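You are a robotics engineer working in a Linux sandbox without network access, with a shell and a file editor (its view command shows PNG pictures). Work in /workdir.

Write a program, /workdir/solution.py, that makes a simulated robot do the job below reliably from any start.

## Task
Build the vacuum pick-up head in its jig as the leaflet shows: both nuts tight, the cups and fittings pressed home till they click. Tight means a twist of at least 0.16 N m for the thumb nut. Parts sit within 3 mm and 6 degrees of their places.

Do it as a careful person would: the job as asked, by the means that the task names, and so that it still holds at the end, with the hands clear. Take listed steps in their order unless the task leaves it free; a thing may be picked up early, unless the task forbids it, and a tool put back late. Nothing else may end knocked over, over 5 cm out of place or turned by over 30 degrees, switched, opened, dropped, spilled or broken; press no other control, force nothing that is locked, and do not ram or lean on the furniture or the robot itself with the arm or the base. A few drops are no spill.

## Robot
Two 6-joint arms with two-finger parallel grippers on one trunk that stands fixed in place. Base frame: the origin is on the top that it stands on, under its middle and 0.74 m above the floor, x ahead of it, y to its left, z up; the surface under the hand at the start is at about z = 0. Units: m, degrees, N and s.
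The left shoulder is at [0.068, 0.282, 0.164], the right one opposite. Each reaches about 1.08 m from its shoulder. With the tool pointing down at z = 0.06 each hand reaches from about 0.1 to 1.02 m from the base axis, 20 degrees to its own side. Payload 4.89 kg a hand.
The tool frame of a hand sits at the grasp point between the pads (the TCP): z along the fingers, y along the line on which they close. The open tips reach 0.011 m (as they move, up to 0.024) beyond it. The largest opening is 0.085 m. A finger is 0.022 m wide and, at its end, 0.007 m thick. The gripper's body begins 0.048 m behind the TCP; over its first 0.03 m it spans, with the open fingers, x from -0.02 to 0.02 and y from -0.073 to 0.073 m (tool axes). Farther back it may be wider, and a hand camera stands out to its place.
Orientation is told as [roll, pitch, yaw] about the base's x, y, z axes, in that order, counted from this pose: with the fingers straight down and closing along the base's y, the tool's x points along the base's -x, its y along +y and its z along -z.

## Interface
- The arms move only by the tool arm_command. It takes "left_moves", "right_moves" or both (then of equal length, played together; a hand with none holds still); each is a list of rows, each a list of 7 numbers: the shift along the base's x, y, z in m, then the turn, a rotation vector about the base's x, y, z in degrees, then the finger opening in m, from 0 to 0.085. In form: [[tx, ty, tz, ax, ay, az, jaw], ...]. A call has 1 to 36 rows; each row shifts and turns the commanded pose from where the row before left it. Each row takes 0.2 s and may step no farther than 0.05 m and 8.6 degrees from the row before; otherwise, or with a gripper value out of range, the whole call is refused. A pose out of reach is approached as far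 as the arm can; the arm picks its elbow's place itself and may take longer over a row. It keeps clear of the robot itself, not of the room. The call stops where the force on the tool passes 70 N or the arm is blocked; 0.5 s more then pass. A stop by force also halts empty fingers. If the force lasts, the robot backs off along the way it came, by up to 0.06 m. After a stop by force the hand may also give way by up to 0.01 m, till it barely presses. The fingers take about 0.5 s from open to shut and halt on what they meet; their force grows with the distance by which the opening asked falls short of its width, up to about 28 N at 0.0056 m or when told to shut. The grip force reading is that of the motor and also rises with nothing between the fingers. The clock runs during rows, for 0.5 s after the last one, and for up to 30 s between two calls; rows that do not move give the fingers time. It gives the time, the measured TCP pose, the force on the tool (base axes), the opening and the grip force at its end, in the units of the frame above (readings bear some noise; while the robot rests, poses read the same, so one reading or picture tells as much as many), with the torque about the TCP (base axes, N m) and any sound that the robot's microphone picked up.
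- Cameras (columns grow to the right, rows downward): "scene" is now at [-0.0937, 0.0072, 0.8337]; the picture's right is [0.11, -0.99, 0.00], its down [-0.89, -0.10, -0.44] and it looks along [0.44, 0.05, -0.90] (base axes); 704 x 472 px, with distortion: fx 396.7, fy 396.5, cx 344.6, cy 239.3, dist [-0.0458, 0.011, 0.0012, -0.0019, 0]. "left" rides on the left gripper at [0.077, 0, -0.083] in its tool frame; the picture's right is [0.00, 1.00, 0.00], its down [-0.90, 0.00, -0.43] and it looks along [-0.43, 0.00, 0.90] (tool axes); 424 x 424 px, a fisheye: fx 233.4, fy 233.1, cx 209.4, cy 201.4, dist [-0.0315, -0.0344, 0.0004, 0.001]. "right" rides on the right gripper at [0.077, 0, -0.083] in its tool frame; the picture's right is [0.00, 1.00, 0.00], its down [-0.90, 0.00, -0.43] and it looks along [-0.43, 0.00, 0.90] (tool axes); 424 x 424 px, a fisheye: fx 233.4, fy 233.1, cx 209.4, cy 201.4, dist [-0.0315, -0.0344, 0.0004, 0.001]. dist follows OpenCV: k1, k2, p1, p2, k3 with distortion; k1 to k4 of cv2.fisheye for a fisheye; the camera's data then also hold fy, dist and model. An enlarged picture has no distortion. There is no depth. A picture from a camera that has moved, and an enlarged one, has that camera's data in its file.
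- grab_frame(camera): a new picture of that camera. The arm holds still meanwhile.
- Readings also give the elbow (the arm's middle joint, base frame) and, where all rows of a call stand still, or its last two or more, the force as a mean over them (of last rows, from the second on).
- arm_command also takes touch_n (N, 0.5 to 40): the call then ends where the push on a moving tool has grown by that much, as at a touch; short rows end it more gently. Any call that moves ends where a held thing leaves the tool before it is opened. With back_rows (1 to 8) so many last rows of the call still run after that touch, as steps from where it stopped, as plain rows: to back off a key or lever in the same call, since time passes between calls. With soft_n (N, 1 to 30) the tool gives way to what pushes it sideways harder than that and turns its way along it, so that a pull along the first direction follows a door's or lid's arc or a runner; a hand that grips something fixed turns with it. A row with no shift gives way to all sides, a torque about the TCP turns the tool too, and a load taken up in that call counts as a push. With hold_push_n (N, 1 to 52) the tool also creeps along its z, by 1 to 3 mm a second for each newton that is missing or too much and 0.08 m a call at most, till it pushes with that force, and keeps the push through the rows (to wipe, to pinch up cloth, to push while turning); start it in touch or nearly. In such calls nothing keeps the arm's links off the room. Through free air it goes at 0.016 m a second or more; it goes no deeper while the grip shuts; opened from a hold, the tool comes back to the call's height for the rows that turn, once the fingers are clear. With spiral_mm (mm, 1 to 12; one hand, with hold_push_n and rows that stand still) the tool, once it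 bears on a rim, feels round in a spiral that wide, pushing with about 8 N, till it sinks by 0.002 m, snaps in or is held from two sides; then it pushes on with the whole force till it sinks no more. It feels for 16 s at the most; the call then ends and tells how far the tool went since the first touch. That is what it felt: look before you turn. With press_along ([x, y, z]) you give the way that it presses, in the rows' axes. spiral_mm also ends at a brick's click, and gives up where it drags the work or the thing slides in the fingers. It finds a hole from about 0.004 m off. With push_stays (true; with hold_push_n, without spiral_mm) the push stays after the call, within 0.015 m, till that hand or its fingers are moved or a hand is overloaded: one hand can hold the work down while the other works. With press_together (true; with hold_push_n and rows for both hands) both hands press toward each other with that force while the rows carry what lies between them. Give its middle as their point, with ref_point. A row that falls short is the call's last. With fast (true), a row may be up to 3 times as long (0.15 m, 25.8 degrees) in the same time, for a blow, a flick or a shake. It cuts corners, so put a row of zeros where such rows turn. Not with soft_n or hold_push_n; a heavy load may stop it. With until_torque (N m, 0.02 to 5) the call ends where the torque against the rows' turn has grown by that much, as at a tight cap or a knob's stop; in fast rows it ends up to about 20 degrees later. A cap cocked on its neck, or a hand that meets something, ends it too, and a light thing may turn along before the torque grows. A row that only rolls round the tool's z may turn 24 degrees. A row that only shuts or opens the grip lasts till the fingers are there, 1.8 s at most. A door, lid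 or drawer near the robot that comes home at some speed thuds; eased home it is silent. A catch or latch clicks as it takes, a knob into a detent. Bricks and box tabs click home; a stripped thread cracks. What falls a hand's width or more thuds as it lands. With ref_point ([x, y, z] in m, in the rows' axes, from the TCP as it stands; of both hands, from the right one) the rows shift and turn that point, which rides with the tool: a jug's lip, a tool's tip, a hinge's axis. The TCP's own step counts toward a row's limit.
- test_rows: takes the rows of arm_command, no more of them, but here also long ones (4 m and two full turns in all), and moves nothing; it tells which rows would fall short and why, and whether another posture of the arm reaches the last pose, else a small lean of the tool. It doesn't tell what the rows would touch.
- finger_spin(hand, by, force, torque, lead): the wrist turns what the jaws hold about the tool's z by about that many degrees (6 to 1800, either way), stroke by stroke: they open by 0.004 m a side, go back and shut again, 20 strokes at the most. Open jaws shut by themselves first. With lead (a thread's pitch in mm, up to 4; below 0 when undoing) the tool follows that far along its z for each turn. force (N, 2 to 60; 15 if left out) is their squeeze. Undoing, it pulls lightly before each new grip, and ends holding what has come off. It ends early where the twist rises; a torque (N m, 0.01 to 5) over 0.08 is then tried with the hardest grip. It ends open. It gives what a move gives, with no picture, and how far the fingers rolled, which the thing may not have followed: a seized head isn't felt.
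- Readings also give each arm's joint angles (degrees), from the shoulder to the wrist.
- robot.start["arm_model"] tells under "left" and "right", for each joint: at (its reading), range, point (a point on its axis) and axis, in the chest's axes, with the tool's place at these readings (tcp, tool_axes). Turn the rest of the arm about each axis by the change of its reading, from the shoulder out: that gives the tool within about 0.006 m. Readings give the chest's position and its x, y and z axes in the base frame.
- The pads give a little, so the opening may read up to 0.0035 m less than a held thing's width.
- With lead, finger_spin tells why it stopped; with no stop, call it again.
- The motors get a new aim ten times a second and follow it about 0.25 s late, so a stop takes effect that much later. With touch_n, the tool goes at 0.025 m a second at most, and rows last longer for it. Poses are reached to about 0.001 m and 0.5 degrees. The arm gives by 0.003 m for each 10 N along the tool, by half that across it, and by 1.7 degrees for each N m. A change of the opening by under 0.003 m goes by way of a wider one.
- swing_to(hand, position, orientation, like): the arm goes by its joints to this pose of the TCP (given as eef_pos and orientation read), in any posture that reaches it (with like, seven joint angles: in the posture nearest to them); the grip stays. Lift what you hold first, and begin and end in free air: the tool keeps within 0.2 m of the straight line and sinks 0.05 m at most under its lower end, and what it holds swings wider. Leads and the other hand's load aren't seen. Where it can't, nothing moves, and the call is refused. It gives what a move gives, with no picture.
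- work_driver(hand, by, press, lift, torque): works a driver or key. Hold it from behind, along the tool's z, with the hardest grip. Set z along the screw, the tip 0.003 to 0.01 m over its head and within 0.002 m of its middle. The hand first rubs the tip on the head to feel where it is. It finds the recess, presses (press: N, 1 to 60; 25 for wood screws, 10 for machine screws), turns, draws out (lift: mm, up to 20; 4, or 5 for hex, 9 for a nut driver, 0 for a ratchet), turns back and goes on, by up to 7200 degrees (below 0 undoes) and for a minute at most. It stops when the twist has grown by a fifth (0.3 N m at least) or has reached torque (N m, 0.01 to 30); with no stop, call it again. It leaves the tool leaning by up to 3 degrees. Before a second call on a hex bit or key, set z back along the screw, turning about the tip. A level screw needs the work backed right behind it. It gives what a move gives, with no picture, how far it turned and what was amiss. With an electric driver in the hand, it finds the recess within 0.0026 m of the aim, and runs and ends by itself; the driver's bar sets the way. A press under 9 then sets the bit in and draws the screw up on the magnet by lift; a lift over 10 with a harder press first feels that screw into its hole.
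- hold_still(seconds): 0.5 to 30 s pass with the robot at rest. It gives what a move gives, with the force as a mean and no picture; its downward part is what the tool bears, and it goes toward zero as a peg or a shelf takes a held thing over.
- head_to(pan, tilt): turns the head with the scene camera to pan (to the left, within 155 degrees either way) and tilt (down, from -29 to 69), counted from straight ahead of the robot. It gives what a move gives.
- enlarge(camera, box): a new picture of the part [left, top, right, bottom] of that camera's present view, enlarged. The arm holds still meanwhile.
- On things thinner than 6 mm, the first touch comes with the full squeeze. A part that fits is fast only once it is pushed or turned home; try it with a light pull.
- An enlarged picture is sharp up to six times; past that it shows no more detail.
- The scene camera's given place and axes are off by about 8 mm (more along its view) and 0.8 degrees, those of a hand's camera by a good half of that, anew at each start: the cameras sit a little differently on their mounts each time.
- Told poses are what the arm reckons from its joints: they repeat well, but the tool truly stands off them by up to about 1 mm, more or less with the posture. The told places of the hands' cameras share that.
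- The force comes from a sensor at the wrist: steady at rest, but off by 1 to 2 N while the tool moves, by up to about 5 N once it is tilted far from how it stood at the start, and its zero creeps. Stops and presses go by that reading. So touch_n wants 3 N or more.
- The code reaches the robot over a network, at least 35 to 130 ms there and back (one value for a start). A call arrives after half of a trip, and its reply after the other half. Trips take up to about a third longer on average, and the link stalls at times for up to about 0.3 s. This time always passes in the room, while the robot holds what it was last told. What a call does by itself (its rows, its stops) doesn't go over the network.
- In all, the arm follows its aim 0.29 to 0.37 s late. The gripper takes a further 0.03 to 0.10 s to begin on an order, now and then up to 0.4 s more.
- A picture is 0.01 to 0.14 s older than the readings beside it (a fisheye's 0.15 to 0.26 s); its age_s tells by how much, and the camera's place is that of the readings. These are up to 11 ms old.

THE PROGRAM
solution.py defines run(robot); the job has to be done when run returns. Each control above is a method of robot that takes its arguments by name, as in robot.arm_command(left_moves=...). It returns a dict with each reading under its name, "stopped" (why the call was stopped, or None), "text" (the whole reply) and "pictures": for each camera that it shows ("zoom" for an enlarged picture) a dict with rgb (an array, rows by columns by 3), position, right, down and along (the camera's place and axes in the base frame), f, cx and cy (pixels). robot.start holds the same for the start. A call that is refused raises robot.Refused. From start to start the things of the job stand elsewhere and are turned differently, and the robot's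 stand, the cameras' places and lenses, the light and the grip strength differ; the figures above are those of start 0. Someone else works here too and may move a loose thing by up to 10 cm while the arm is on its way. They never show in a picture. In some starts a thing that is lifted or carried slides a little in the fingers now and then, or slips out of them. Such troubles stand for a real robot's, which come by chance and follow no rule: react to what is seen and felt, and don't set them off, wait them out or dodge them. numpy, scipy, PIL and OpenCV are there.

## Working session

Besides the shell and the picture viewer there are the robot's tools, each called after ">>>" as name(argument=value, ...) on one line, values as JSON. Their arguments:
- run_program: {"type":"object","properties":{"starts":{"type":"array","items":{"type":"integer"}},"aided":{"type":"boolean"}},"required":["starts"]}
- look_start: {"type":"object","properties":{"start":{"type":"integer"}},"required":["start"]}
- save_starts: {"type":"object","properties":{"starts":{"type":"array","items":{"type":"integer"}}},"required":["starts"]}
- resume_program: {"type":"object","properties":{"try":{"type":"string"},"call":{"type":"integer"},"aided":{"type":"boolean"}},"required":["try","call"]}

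Start 0 reads:
t: 0.0
left_eef_pos: [0.6536, 0.3207, 0.2424]
left_orientation: [0.0, 0.0, 0.0]
left_ft_force: [0.0, 0.0, 0.0]
left_moment: [0.0, 0.0, 0.0]
left_grip_width: 0.0851
left_grip_force: 0.1
left_joint angles: [-3.4, 14.4, 0.0, 89.1, 103.4, 90.0, -3.4]
left_elbow: [0.166, 0.419, 0.5761]
right_eef_pos: [0.5413, -0.2648, 0.3185]
right_orientation: [0.0, 0.0, -0.1]
right_ft_force: [0.0, 0.0, 0.0]
right_moment: [0.0, 0.0, 0.0]
right_grip_width: 0.0851
right_grip_force: 0.0
right_joint angles: [2.5, -0.5, 0.0, 94.6, 94.2, 90.0, 2.6]
right_elbow: [0.0559, -0.413, 0.5891]
chest position: [-0.0001, 0.0001, 0.164]
chest axes: [[1.0, -0.0004, 0.0], [0.0004, 1.0, 0.0], [0.0, 0.0, 1.0]]
head pan, tilt: [6.2, 63.9]
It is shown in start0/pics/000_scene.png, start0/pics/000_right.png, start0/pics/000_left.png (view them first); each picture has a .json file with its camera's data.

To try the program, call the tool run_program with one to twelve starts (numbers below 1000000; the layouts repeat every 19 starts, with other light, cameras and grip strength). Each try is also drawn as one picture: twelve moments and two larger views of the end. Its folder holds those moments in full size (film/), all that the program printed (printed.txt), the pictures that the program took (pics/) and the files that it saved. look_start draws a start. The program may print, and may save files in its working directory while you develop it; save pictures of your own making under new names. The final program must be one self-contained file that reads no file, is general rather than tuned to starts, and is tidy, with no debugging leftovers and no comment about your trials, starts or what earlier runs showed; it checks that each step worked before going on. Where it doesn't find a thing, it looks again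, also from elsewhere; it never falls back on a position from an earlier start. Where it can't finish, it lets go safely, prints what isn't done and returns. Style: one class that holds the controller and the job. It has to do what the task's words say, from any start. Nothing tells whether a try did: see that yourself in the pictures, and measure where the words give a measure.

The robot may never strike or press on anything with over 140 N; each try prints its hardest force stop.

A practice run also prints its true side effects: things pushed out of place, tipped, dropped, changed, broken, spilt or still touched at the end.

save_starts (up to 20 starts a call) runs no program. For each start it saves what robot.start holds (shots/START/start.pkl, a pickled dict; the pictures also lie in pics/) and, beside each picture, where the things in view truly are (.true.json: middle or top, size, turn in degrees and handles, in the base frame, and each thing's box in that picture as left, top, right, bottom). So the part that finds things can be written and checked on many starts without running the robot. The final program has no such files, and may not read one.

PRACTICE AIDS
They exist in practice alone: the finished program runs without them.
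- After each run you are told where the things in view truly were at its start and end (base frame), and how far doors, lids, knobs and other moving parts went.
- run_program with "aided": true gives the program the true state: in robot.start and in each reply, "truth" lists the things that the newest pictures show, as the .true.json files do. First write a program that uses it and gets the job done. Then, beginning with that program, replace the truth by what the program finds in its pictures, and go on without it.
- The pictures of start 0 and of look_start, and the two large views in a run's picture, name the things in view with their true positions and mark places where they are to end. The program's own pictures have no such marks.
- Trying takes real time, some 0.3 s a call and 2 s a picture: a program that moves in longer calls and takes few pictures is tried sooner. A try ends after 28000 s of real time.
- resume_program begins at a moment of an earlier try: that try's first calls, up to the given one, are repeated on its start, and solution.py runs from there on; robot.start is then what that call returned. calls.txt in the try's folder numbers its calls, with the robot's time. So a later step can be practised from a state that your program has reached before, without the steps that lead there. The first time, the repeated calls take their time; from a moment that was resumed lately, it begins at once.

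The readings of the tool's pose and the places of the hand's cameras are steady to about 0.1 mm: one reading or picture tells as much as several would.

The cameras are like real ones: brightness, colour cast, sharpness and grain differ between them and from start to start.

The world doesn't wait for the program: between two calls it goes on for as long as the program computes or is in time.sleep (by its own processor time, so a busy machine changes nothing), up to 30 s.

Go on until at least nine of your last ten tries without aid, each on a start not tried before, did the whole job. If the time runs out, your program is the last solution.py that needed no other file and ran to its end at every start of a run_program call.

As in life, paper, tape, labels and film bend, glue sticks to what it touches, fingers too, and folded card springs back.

```bash
cd /workdir; ls -laR . | head -50; cat start0/pics/*.json; nproc; free -g; python3 -c "import cv2, scipy, numpy, sys; print(cv2.__version__, scipy.__version__, numpy.__version__, sys.version)"
```

```text
.:
total 16
drwxr-xr-x  4 agent agent 4096 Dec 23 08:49 .
drwxr-xr-x 22 root  root  4096 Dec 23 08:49 ..
drwxr-xr-x  2 agent agent 4096 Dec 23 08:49 pics
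drwxr-xr-x  3 agent agent 4096 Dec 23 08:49 start0

./pics:
total 8
drwxr-xr-x 2 agent agent 4096 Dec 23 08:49 .
drwxr-xr-x 4 agent agent 4096 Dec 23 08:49 ..

./start0:
total 12
drwxr-xr-x 3 agent agent 4096 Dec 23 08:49 .
drwxr-xr-x 4 agent agent 4096 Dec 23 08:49 ..
drwxr-xr-x 2 agent agent 4096 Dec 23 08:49 pics

./start0/pics:
total 992
drwxr-xr-x 2 agent agent   4096 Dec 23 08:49 .
drwxr-xr-x 3 agent agent   4096 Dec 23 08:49 ..
-rw-r--r-- 1 agent agent    269 Jan  1  1970 000_left.json
-rw-r--r-- 1 agent agent 208072 Jan  1  1970 000_left.png
-rw-r--r-- 1 agent agent    274 Jan  1  1970 000_right.json
-rw-r--r-- 1 agent agent 254363 Jan  1  1970 000_right.png
-rw-r--r-- 1 agent agent    275 Jan  1  1970 000_scene.json
-rw-r--r-- 1 agent agent 525049 Jan  1  1970 000_scene.png
{"position": [0.578, 0.3207, 0.3257], "right": [-0.0003, 1.0, -0.0012], "down": [0.903, 0.0008, 0.4298], "along": [0.4298, -0.001, -0.903], "f": 233.4, "cx": 209.4, "cy": 201.4, "fy": 233.1, "dist": [-0.0315, -0.0344, 0.0004, 0.001], "model": "fisheye", "age_s": 0.236}{"position": [0.4636, -0.2645, 0.4017], "right": [0.0011, 1.0, -0.0012], "down": [0.9025, -0.0005, 0.4306], "along": [0.4306, -0.0016, -0.9025], "f": 233.4, "cx": 209.4, "cy": 201.4, "fy": 233.1, "dist": [-0.0315, -0.0344, 0.0004, 0.001], "model": "fisheye", "age_s": 0.209}{"position": [-0.0937, 0.0072, 0.8337], "right": [0.1069, -0.9943, 0.0], "down": [-0.8927, -0.096, -0.4403], "along": [0.4378, 0.0471, -0.8978], "f": 396.7, "cx": 344.6, "cy": 239.3, "fy": 396.5, "dist": [-0.0458, 0.011, 0.0012, -0.0019, 0], "model": "radial", "age_s": 0.05}2
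               total        used        free      shared  buff/cache   available
Mem:               3           0           3           0           0           3
Swap:              0           0           0
4.12.0 1.16.1 2.3.5 3.13.15 (main, Aug  5 2026, 12:25:43) [GCC 15.3.0]
```

View /workdir/start0/pics/000_scene.png

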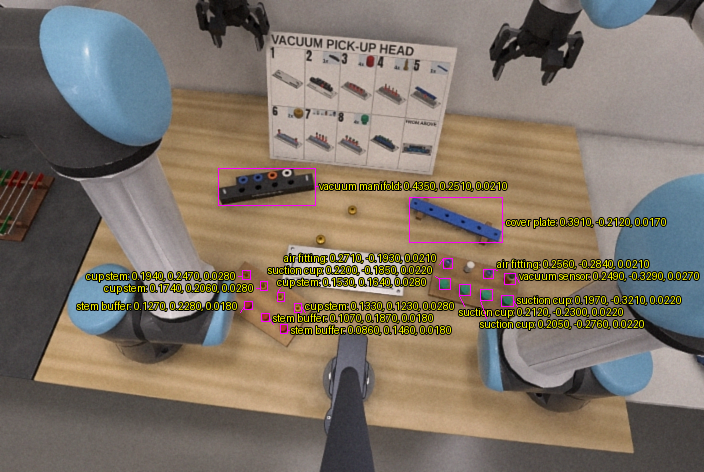

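View /workdir/start0/pics/000_left.png

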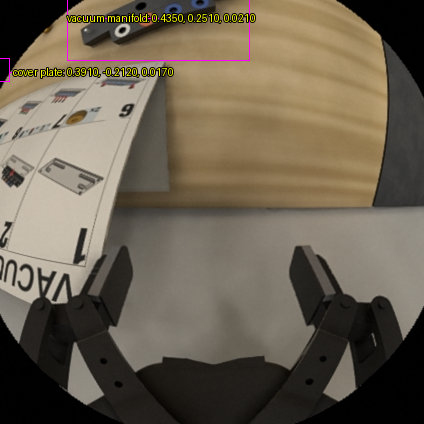

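View /workdir/start0/pics/000_right.png

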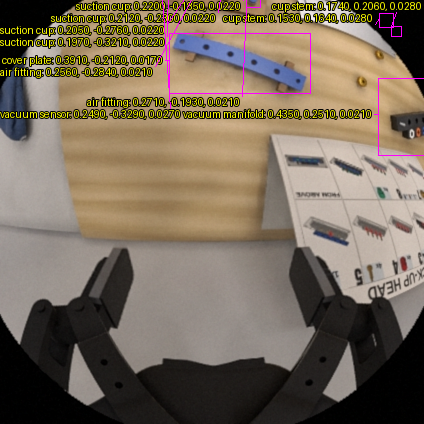

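>>> save_starts(starts=[0,1,2,3,4,5,6,7,8,9,10,11,12,13,14,15,16,17,18])

```text
shots/0: start.pkl, pics/000_scene.true.json, pics/000_right.true.json, pics/000_left.true.json
shots/1: start.pkl, pics/000_scene.true.json, pics/000_right.true.json, pics/000_left.true.json
shots/2: start.pkl, pics/000_scene.true.json, pics/000_right.true.json, pics/000_left.true.json
shots/3: start.pkl, pics/000_scene.true.json, pics/000_right.true.json, pics/000_left.true.json
shots/4: start.pkl, pics/000_scene.true.json, pics/000_right.true.json, pics/000_left.true.json
shots/5: start.pkl, pics/000_scene.true.json, pics/000_right.true.json, pics/000_left.true.json
shots/6: start.pkl, pics/000_scene.true.json, pics/000_right.true.json, pics/000_left.true.json
shots/7: start.pkl, pics/000_scene.true.json, pics/000_right.true.json, pics/000_left.true.json
shots/8: start.pkl, pics/000_scene.true.json, pics/000_right.true.json, pics/000_left.true.json
shots/9: start.pkl, pics/000_scene.true.json, pics/000_right.true.json, pics/000_left.true.json
shots/10: start.pkl, pics/000_scene.true.json, pics/000_right.true.json, pics/000_left.true.json
shots/11: start.pkl, pics/000_scene.true.json, pics/000_right.true.json, pics/000_left.true.json
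shots/12: start.pkl, pics/000_scene.true.json, pics/000_right.true.json, pics/000_left.true.json
shots/13: start.pkl, pics/000_scene.true.json, pics/000_right.true.json, pics/000_left.true.json
shots/14: start.pkl, pics/000_scene.true.json, pics/000_right.true.json, pics/000_left.true.json
shots/15: start.pkl, pics/000_scene.true.json, pics/000_right.true.json, pics/000_left.true.json
shots/16: start.pkl, pics/000_scene.true.json, pics/000_right.true.json, pics/000_left.true.json
shots/17: start.pkl, pics/000_scene.true.json, pics/000_right.true.json, pics/000_left.true.json
shots/18: start.pkl, pics/000_scene.true.json, pics/000_right.true.json, pics/000_left.true.json
```

```bash
cd /workdir; ls shots/0 shots/0/pics; cat shots/0/pics/000_scene.true.json; python3 -c "
import pickle
d=pickle.load(open('shots/0/start.pkl','rb'))
for k,v in d.items():
    if k!='pictures': print(k, ':', v)
print(d['pictures']['scene'].keys())
"
```

```text
shots/0:
pics
start.pkl

shots/0/pics:
000_left.json
000_left.png
000_left.true.json
000_right.json
000_right.png
000_right.true.json
000_scene.json
000_scene.png
000_scene.true.json
{"time_s": 0.0, "things": [{"name": "vacuum manifold", "centre": [0.435, 0.251, 0.021], "size": [0.23, 0.058, 0.041], "yaw": -72.0, "tilt": 0, "foot_top_z": [0.0, 0.041], "box": [218, 168, 315, 205]}, {"name": "cover plate", "centre": [0.391, -0.212, 0.017], "size": [0.224, 0.03, 0.006], "yaw": -108.0, "tilt": 0, "foot_top_z": [0.014, 0.02], "box": [409, 197, 502, 242]}, {"name": "cup stem", "centre": [0.194, 0.247, 0.028], "size": [0.014, 0.014, 0.035], "yaw": -116.0, "tilt": 0, "foot_top_z": [0.01, 0.045], "box": [242, 270, 250, 279]}, {"name": "stem buffer", "centre": [0.127, 0.228, 0.018], "size": [0.014, 0.014, 0.016], "yaw": -116.0, "tilt": 0, "foot_top_z":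 [0.01, 0.026], "box": [244, 301, 252, 309]}, {"name": "cup stem", "centre": [0.174, 0.206, 0.028], "size": [0.014, 0.014, 0.035], "yaw": -116.0, "tilt": 0, "foot_top_z": [0.01, 0.045], "box": [260, 281, 267, 290]}, {"name": "stem buffer", "centre": [0.107, 0.187, 0.018], "size": [0.014, 0.014, 0.016], "yaw": -116.0, "tilt": 0, "foot_top_z": [0.01, 0.026], "box": [261, 313, 269, 321]}, {"name": "cup stem", "centre": [0.153, 0.164, 0.028], "size": [0.014, 0.014, 0.035], "yaw": -116.0, "tilt": 0, "foot_top_z": [0.01, 0.045], "box": [277, 292, 284, 301]}, {"name": "stem buffer", "centre": [0.086, 0.146, 0.018], "size": [0.014, 0.014, 0.016], "yaw": -116.0, "tilt": 0, "foot_top_z": [0.01, 0.026], "box": [280, 324, 287, 333]}, {"name": "cup stem", "centre": [0.133, 0.123, 0.028], "size": [0.014, 0.014, 0.035], "yaw": -116.0, "tilt": 0, "foot_top_z": [0.01, 0.045], "box": [294, 303, 301, 312]}, {"name": "suction cup", "centre": [0.22, -0.185, 0.022], "size": [0.021, 0.021, 0.023], "yaw": -99.0, "tilt": 0, "foot_top_z": [0.01, 0.033], "box": [439, 278, 450, 289]}, {"name": "suction cup", "centre": [0.212, -0.23, 0.022], "size": [0.021, 0.021, 0.023], "yaw": -99.0, "tilt": 0, "foot_top_z": [0.01, 0.033], "box": [459, 284, 470, 295]}, {"name": "suction cup", "centre": [0.205, -0.276, 0.022], "size": [0.021, 0.021, 0.023], "yaw": -99.0, "tilt": 0, "foot_top_z": [0.01, 0.033], "box": [480, 289, 492, 300]}, {"name": "suction cup", "centre": [0.197, -0.321, 0.022], "size": [0.021, 0.021, 0.023], "yaw": -99.0, "tilt": 0, "foot_top_z": [0.01, 0.033], "box": [501, 295, 513, 306]}, {"name": "air fitting", "centre": [0.256, -0.284, 0.021], "size": [0.016, 0.016, 0.029], "yaw": -99.0, "tilt": 0, "foot_top_z": [0.006, 0.035], "box": [483, 269, 493, 278]}, {"name": "air fitting", "centre": [0.271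, -0.193, 0.021], "size": [0.016, 0.016, 0.029], "yaw": -99.0, "tilt": 0, "foot_top_z": [0.006, 0.035], "box": [443, 258, 452, 268]}, {"name": "vacuum sensor", "centre": [0.249, -0.329, 0.027], "size": [0.018, 0.018, 0.041], "yaw": -99.0, "tilt": 0, "foot_top_z": [0.006, 0.047], "box": [504, 273, 515, 284]}]}stopped : None
text : t: 0.0
left_eef_pos: [0.6536, 0.3207, 0.2424]
left_orientation: [0.0, 0.0, 0.0]
left_ft_force: [0.0, 0.0, 0.0]
left_moment: [0.0, 0.0, 0.0]
left_grip_width: 0.0851
left_grip_force: 0.1
left_joint angles: [-3.4, 14.4, 0.0, 89.1, 103.4, 90.0, -3.4]
left_elbow: [0.166, 0.419, 0.5761]
right_eef_pos: [0.5413, -0.2648, 0.3185]
right_orientation: [0.0, 0.0, -0.1]
right_ft_force: [0.0, 0.0, 0.0]
right_moment: [0.0, 0.0, 0.0]
right_grip_width: 0.0851
right_grip_force: 0.0
right_joint angles: [2.5, -0.5, 0.0, 94.6, 94.2, 90.0, 2.6]
right_elbow: [0.0559, -0.413, 0.5891]
chest position: [-0.0001, 0.0001, 0.164]
chest axes: [[1.0, -0.0004, 0.0], [0.0004, 1.0, 0.0], [0.0, 0.0, 1.0]]
head pan, tilt: [6.2, 63.9]
t : 0.0
left_eef_pos : [0.6536, 0.3207, 0.2424]
left_orientation : [0.0, 0.0, 0.0]
left_ft_force : [0.0, 0.0, 0.0]
left_moment : [0.0, 0.0, 0.0]
left_grip_width : 0.0851
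left_grip_force : 0.1
left_joint angles : [-3.4, 14.4, 0.0, 89.1, 103.4, 90.0, -3.4]
left_elbow : [0.166, 0.419, 0.5761]
right_eef_pos : [0.5413, -0.2648, 0.3185]
right_orientation : [0.0, 0.0, -0.1]
right_ft_force : [0.0, 0.0, 0.0]
right_moment : [0.0, 0.0, 0.0]
right_grip_width : 0.0851
right_grip_force : 0.0
right_joint angles : [2.5, -0.5, 0.0, 94.6, 94.2, 90.0, 2.6]
right_elbow : [0.0559, -0.413, 0.5891]
chest position : [-0.0001, 0.0001, 0.164]
chest axes : [[1.0, -0.0004, 0.0], [0.0004, 1.0, 0.0], [0.0, 0.0, 1.0]]
head pan, tilt : [6.2, 63.9]
arm_model : {'left': {'at': [-3.38, 14.36, 0.0, 89.08, 103.44, 89.98, -3.38], 'range': [[-170.0, 170.0], [-95.0, 112.0], [0.0, 0.0], [2.0, 164.0], [-66.0, 273.0], [-170.0, 170.0], [-175.0, 175.0]], 'point': [[0.06, 0.42, 0.0], [0.0681, 0.2822, 0.0], [0.0681, 0.2822, 0.0], [0.1657, 0.4192, 0.4117], [0.5463, 0.4417, 0.3206], [0.5537, 0.3149, 0.3206], [0.6536, 0.3208, 0.2206]], 'axis': [[0.0, 0.0, -1.0], [-0.059, 0.9983, 0.0], [0.0, 0.0, 0.0], [-0.059, 0.9983, 0.0], [0.059, -0.9983, 0.0], [0.9983, 0.059, -0.0002], [0.0002, 0.0004, 1.0]], 'slides': [False, False, False, False, False, False, False], 'tcp': [0.6535, 0.3207, 0.0785], 'tool_axes': [[-1.0, 0.0, 0.0002], [0.0, 1.0, -0.0004], [-0.0002, -0.0004, -1.0]]}, 'right': {'at': [2.54, -0.45, 0.0, 94.62, 94.21, 90.01, 2.59], 'range': [[-170.0, 170.0], [-95.0, 112.0], [0.0, 0.0], [2.0, 164.0], [-66.0, 273.0], [-170.0, 170.0], [-175.0, 175.0]], 'point': [[0.06, -0.42, 0.0], [0.0539, -0.2821, 0.0], [0.0539, -0.2821, 0.0], [0.0564, -0.4132, 0.425], [0.4469, -0.3958, 0.3965], [0.4413, -0.269, 0.3965], [0.5413, -0.2646, 0.2966]], 'axis': [[0.0, 0.0, 1.0], [-0.0443, 0.999, 0.0], [0.0, 0.0, 0.0], [-0.0443, 0.999, 0.0], [0.0443, -0.999, 0.0], [-0.999, -0.0443, -0.0007], [0.0007, -0.0002,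 -1.0]], 'slides': [False, False, False, False, False, False, False], 'tcp': [0.5414, -0.2646, 0.1545], 'tool_axes': [[-1.0, 0.001, -0.0007], [0.001, 1.0, -0.0002], [0.0007, -0.0002, -1.0]]}}
dict_keys(['position', 'right', 'down', 'along', 'f', 'cx', 'cy', 'fy', 'dist', 'model', 'age_s', 'rgb'])
```

```bash
cd /workdir; cat > solution.py <<'EOF'
import numpy as np
def run(robot):
    print([k for k in robot.start]); print(dir(robot))
    print(robot.start.get('truth'))
    r = robot.enlarge(camera='scene', box=[260, 25, 465, 180])
    print(r['text'], {k:v for k,v in r['pictures']['zoom'].items() if k!='rgb'}, r['pictures']['zoom']['rgb'].shape)
    for box in ([265,40,365,110],[355,45,460,115],[265,100,365,170],[350,105,450,178],[280,230,410,310],[210,150,330,220],[400,185,515,255],[215,255,325,350],[420,240,535,325],[300,190,380,255]):
        r = robot.enlarge(camera='scene', box=box)
        print(r['pictures']['zoom']['rgb'].shape, r['t'] if 't' in r else None)
        print(r.get('truth'))
EOF
python3 - <<'EOF'
import cv2, numpy as np
ims=[cv2.imread(f'/workdir/shots/{i}/pics/000_scene.png') for i in range(19)]
print([im.shape for im in ims])
for k in range(0,19,6):
    g=ims[k:k+6]
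    while len(g)<6: g.append(np.zeros_like(ims[0]))
    cv2.imwrite(f'/workdir/pics/m{k}.png', np.vstack([np.hstack(g[0:2]),np.hstack(g[2:4]),np.hstack(g[4:6])]))
EOF
```

```text
[(472, 704, 3), (472, 704, 3), (472, 704, 3), (472, 704, 3), (472, 704, 3), (472, 704, 3), (472, 704, 3), (472, 704, 3), (472, 704, 3), (472, 704, 3), (472, 704, 3), (472, 704, 3), (472, 704, 3), (472, 704, 3), (472, 704, 3), (472, 704, 3), (472, 704, 3), (472, 704, 3), (472, 704, 3)]
```

>>> run_program(starts=[0], aided=true)

```text
start 0: the program ran to its end; ended at 1 s after 11 calls; force stops 0; side effects: none; picture: runs/002_start0/film.png
truly, at the start (base frame, m): vacuum manifold middle [0.435, 0.251, 0.021], turned -72.0 degrees; cover plate middle [0.391, -0.212, 0.017], turned -108.0 degrees; cup stem middle [0.194, 0.247, 0.028], turned -116.0 degrees; stem buffer middle [0.127, 0.228, 0.018], turned -116.0 degrees; cup stem middle [0.174, 0.206, 0.028], turned -116.0 degrees; stem buffer middle [0.107, 0.187, 0.018], turned -116.0 degrees; cup stem middle [0.153, 0.164, 0.028], turned -116.0 degrees; stem buffer middle [0.086, 0.146, 0.018], turned -116.0 degrees; cup stem middle [0.133, 0.123, 0.028], turned -116.0 degrees; suction cup middle [0.22, -0.185, 0.022], turned -99.0 degrees; suction cup middle [0.212, -0.23, 0.022], turned -99.0 degrees; suction cup middle [0.205, -0.276, 0.022], turned -99.0 degrees; suction cup middle [0.197, -0.321, 0.022], turned -99.0 degrees; air fitting middle [0.256, -0.284, 0.021], turned -99.0 degrees; air fitting middle [0.271, -0.193, 0.021], turned -99.0 degrees; vacuum sensor middle [0.249, -0.329, 0.027], turned -99.0 degrees
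truly, at the end (base frame, m): vacuum manifold middle [0.435, 0.251, 0.021], turned -72.0 degrees; cover plate middle [0.391, -0.212, 0.017], turned -108.0 degrees; cup stem middle [0.194, 0.247, 0.028], turned -116.0 degrees; stem buffer middle [0.127, 0.228, 0.018], turned -116.0 degrees; cup stem middle [0.174, 0.206, 0.028], turned -116.0 degrees; stem buffer middle [0.107, 0.187, 0.018], turned -116.0 degrees; cup stem middle [0.153, 0.164, 0.028], turned -116.0 degrees; stem buffer middle [0.086, 0.146, 0.018], turned -116.0 degrees; cup stem middle [0.133, 0.123, 0.028], turned -116.0 degrees; suction cup middle [0.22, -0.185, 0.022], turned -99.0 degrees; suction cup middle [0.212, -0.23, 0.022], turned -99.0 degrees; suction cup middle [0.205, -0.276, 0.022], turned -99.0 degrees; suction cup middle [0.197, -0.321, 0.022], turned -99.0 degrees; air fitting middle [0.256, -0.284, 0.021], turned -99.0 degrees; air fitting middle [0.271, -0.193, 0.021], turned -99.0 degrees; vacuum sensor middle [0.249, -0.329, 0.027], turned -99.0 degrees
': 0, 'foot_top_z': [0.006, 0.035]}, {'name': 'vacuum sensor', 'centre': [0.249, -0.329, 0.027], 'size': [0.018, 0.018, 0.041], 'yaw': -99.0, 'tilt': 0, 'foot_top_z': [0.006, 0.047]}]
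(474, 704, 3) None
[{'name': 'vacuum manifold', 'centre': [0.435, 0.251, 0.021], 'size': [0.23, 0.058, 0.041], 'yaw': -72.0, 'tilt': 0, 'foot_top_z': [0.0, 0.041]}, {'name': 'cover plate', 'centre': [0.391, -0.212, 0.017], 'size': [0.224, 0.03, 0.006], 'yaw': -108.0, 'tilt': 0, 'foot_top_z': [0.014, 0.02]}, {'name': 'cup stem', 'centre': [0.194, 0.247, 0.028], 'size': [0.014, 0.014, 0.035], 'yaw': -116.0, 'tilt': 0, 'foot_top_z': [0.01, 0.045]}, {'name': 'stem buffer', 'centre': [0.127, 0.228, 0.018], 'size': [0.014, 0.014, 0.016], 'yaw': -116.0, 'tilt': 0, 'foot_top_z': [0.01, 0.026]}, {'name': 'cup stem', 'centre': [0.174, 0.206, 0.028], 'size': [0.014, 0.014, 0.035], 'yaw': -116.0, 'tilt': 0, 'foot_top_z': [0.01, 0.045]}, {'name': 'stem buffer', 'centre': [0.107, 0.187, 0.018], 'size': [0.014, 0.014, 0.016], 'yaw': -116.0, 'tilt': 0, 'foot_top_z': [0.01, 0.026]}, {'name': 'cup stem', 'centre': [0.153, 0.164, 0.028], 'size': [0.014, 0.014, 0.035], 'yaw': -116.0, 'tilt': 0, 'foot_top_z': [0.01, 0.045]}, {'name': 'stem buffer', 'centre': [0.086, 0.146, 0.018], 'size': [0.014, 0.014, 0.016], 'yaw': -116.0, 'tilt': 0, 'foot_top_z': [0.01, 0.026]}, {'name': 'cup stem', 'centre': [0.133, 0.123, 0.028], 'size': [0.014, 0.014, 0.035], 'yaw': -116.0, 'tilt': 0, 'foot_top_z': [0.01, 0.045]}, {'name': 'suction cup', 'centre': [0.22, -0.185, 0.022], 'size': [0.021, 0.021, 0.023], 'yaw': -99.0, 'tilt': 0, 'foot_top_z': [0.01, 0.033]}, {'name': 'suction cup', 'centre': [0.212, -0.23, 0.022], 'size': [0.021, 0.021, 0.023], 'yaw': -99.0, 'tilt': 0, 'foot_top_z': [0.01, 0.033]}, {'name': 'suction cup', 'centre': [0.205, -0.276, 0.022], 'size': [0.021, 0.021, 0.023], 'yaw': -99.0, 'tilt': 0, 'foot_top_z': [0.01, 0.033]}, {'name': 'suction cup', 'centre': [0.197, -0.321, 0.022], 'size':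 [0.021, 0.021, 0.023], 'yaw': -99.0, 'tilt': 0, 'foot_top_z': [0.01, 0.033]}, {'name': 'air fitting', 'centre': [0.256, -0.284, 0.021], 'size': [0.016, 0.016, 0.029], 'yaw': -99.0, 'tilt': 0, 'foot_top_z': [0.006, 0.035]}, {'name': 'air fitting', 'centre': [0.271, -0.193, 0.021], 'size': [0.016, 0.016, 0.029], 'yaw': -99.0, 'tilt': 0, 'foot_top_z': [0.006, 0.035]}, {'name': 'vacuum sensor', 'centre': [0.249, -0.329, 0.027], 'size': [0.018, 0.018, 0.041], 'yaw': -99.0, 'tilt': 0, 'foot_top_z': [0.006, 0.047]}]
```

```bash
cd /workdir; ls runs/*; ls runs/002_start0/pics runs/002_start0/film; head -c 3000 runs/002_start0/printed.txt; cat runs/002_start0/calls.txt
```

```text
calls.txt
film
film.png
pics
printed.txt
solution.py
runs/002_start0/film:
00_0s.png
01_0s.png
02_0s.png
03_0s.png
04_0s.png
05_0s.png
06_1s.png
07_1s.png
08_1s.png
09_1s.png
10_1s.png
11_1s.png

runs/002_start0/pics:
000_left.json
000_left.png
000_right.json
000_right.png
000_scene.json
000_scene.png
001_zoom.json
001_zoom.png
002_zoom.json
002_zoom.png
003_zoom.json
003_zoom.png
004_zoom.json
004_zoom.png
005_zoom.json
005_zoom.png
006_zoom.json
006_zoom.png
007_zoom.json
007_zoom.png
008_zoom.json
008_zoom.png
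009_zoom.json
009_zoom.png
010_zoom.json
010_zoom.png
011_zoom.json
011_zoom.png
['stopped', 'text', 't', 'left_eef_pos', 'left_orientation', 'left_ft_force', 'left_moment', 'left_grip_width', 'left_grip_force', 'left_joint angles', 'left_elbow', 'right_eef_pos', 'right_orientation', 'right_ft_force', 'right_moment', 'right_grip_width', 'right_grip_force', 'right_joint angles', 'right_elbow', 'chest position', 'chest axes', 'head pan, tilt', 'truth', 'pictures', 'arm_model']
['Refused', '__class__', '__delattr__', '__dict__', '__dir__', '__doc__', '__eq__', '__firstlineno__', '__format__', '__ge__', '__getattr__', '__getattribute__', '__getstate__', '__gt__', '__hash__', '__init__', '__init_subclass__', '__le__', '__lt__', '__module__', '__ne__', '__new__', '__reduce__', '__reduce_ex__', '__repr__', '__setattr__', '__sizeof__', '__static_attributes__', '__str__', '__subclasshook__', '__weakref__', '_answer', '_n', 'start']
[{'name': 'vacuum manifold', 'centre': [0.435, 0.251, 0.021], 'size': [0.23, 0.058, 0.041], 'yaw': -72.0, 'tilt': 0, 'foot_top_z': [0.0, 0.041]}, {'name': 'cover plate', 'centre': [0.391, -0.212, 0.017], 'size': [0.224, 0.03, 0.006], 'yaw': -108.0, 'tilt': 0, 'foot_top_z': [0.014, 0.02]}, {'name': 'cup stem', 'centre': [0.194, 0.247, 0.028], 'size': [0.014, 0.014, 0.035], 'yaw': -116.0, 'tilt': 0, 'foot_top_z': [0.01, 0.045]}, {'name': 'stem buffer', 'centre': [0.127, 0.228, 0.018], 'size': [0.014, 0.014, 0.016], 'yaw': -116.0, 'tilt': 0, 'foot_top_z': [0.01, 0.026]}, {'name': 'cup stem', 'centre': [0.174, 0.206, 0.028], 'size': [0.014, 0.014, 0.035], 'yaw': -116.0, 'tilt': 0, 'foot_top_z': [0.01, 0.045]}, {'name': 'stem buffer', 'centre': [0.107, 0.187, 0.018], 'size': [0.014, 0.014, 0.016], 'yaw': -116.0, 'tilt': 0, 'foot_top_z': [0.01, 0.026]}, {'name':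 'cup stem', 'centre': [0.153, 0.164, 0.028], 'size': [0.014, 0.014, 0.035], 'yaw': -116.0, 'tilt': 0, 'foot_top_z': [0.01, 0.045]}, {'name': 'stem buffer', 'centre': [0.086, 0.146, 0.018], 'size': [0.014, 0.014, 0.016], 'yaw': -116.0, 'tilt': 0, 'foot_top_z': [0.01, 0.026]}, {'name': 'cup stem', 'centre': [0.133, 0.123, 0.028], 'size': [0.014, 0.014, 0.035], 'yaw': -116.0, 'tilt': 0, 'foot_top_z': [0.01, 0.045]}, {'name': 'suction cup', 'centre': [0.22, -0.185, 0.022], 'size': [0.021, 0.021, 0.023], 'yaw': -99.0, 'tilt': 0, 'foot_top_z': [0.01, 0.033]}, {'name': 'suction cup', 'centre': [0.212, -0.23, 0.022], 'size': [0.021, 0.021, 0.023], 'yaw': -99.0, 'tilt': 0, 'foot_top_z': [0.01, 0.033]}, {'name': 'suction cup', 'centre': [0.205, -0.276, 0.022], 'size': [0.021, 0.021, 0.023], 'yaw': -99.0, 'tilt': 0, 'foot_top_z': [0.01, 0.033]}, {'name': 'suction cup', 'centre': [0.197, -0.321, 0.022], 'size': [0.021, 0.021, 0.023], 'yaw': -99.0, 'tilt': 0, 'foot_top_z': [0.01, 0.033]}, {'name': 'air fitting', 'centre': [0.256, -0.284, 0.021], 'size': [0.016, 0.016, 0.029], 'yaw': -99.0, 'tilt': 0, 'foot_top_z': [0.006, 0.035]}, {'name': 'air fitting', 'centre': [0.271, -0.193, 0.021], 'size': [0.016, 0.016, 0.029], 'yaw': -99.0, 'tilt': 0, 'foot_top_z': [0.006, 0.01 0.1 s enlarge
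2 0.2 s enlarge
3 0.2 s enlarge
4 0.3 s enlarge
5 0.4 s enlarge
6 0.5 s enlarge
7 0.6 s enlarge
8 0.7 s enlarge
9 0.8 s enlarge
10 0.9 s enlarge
11 0.9 s enlarge
```

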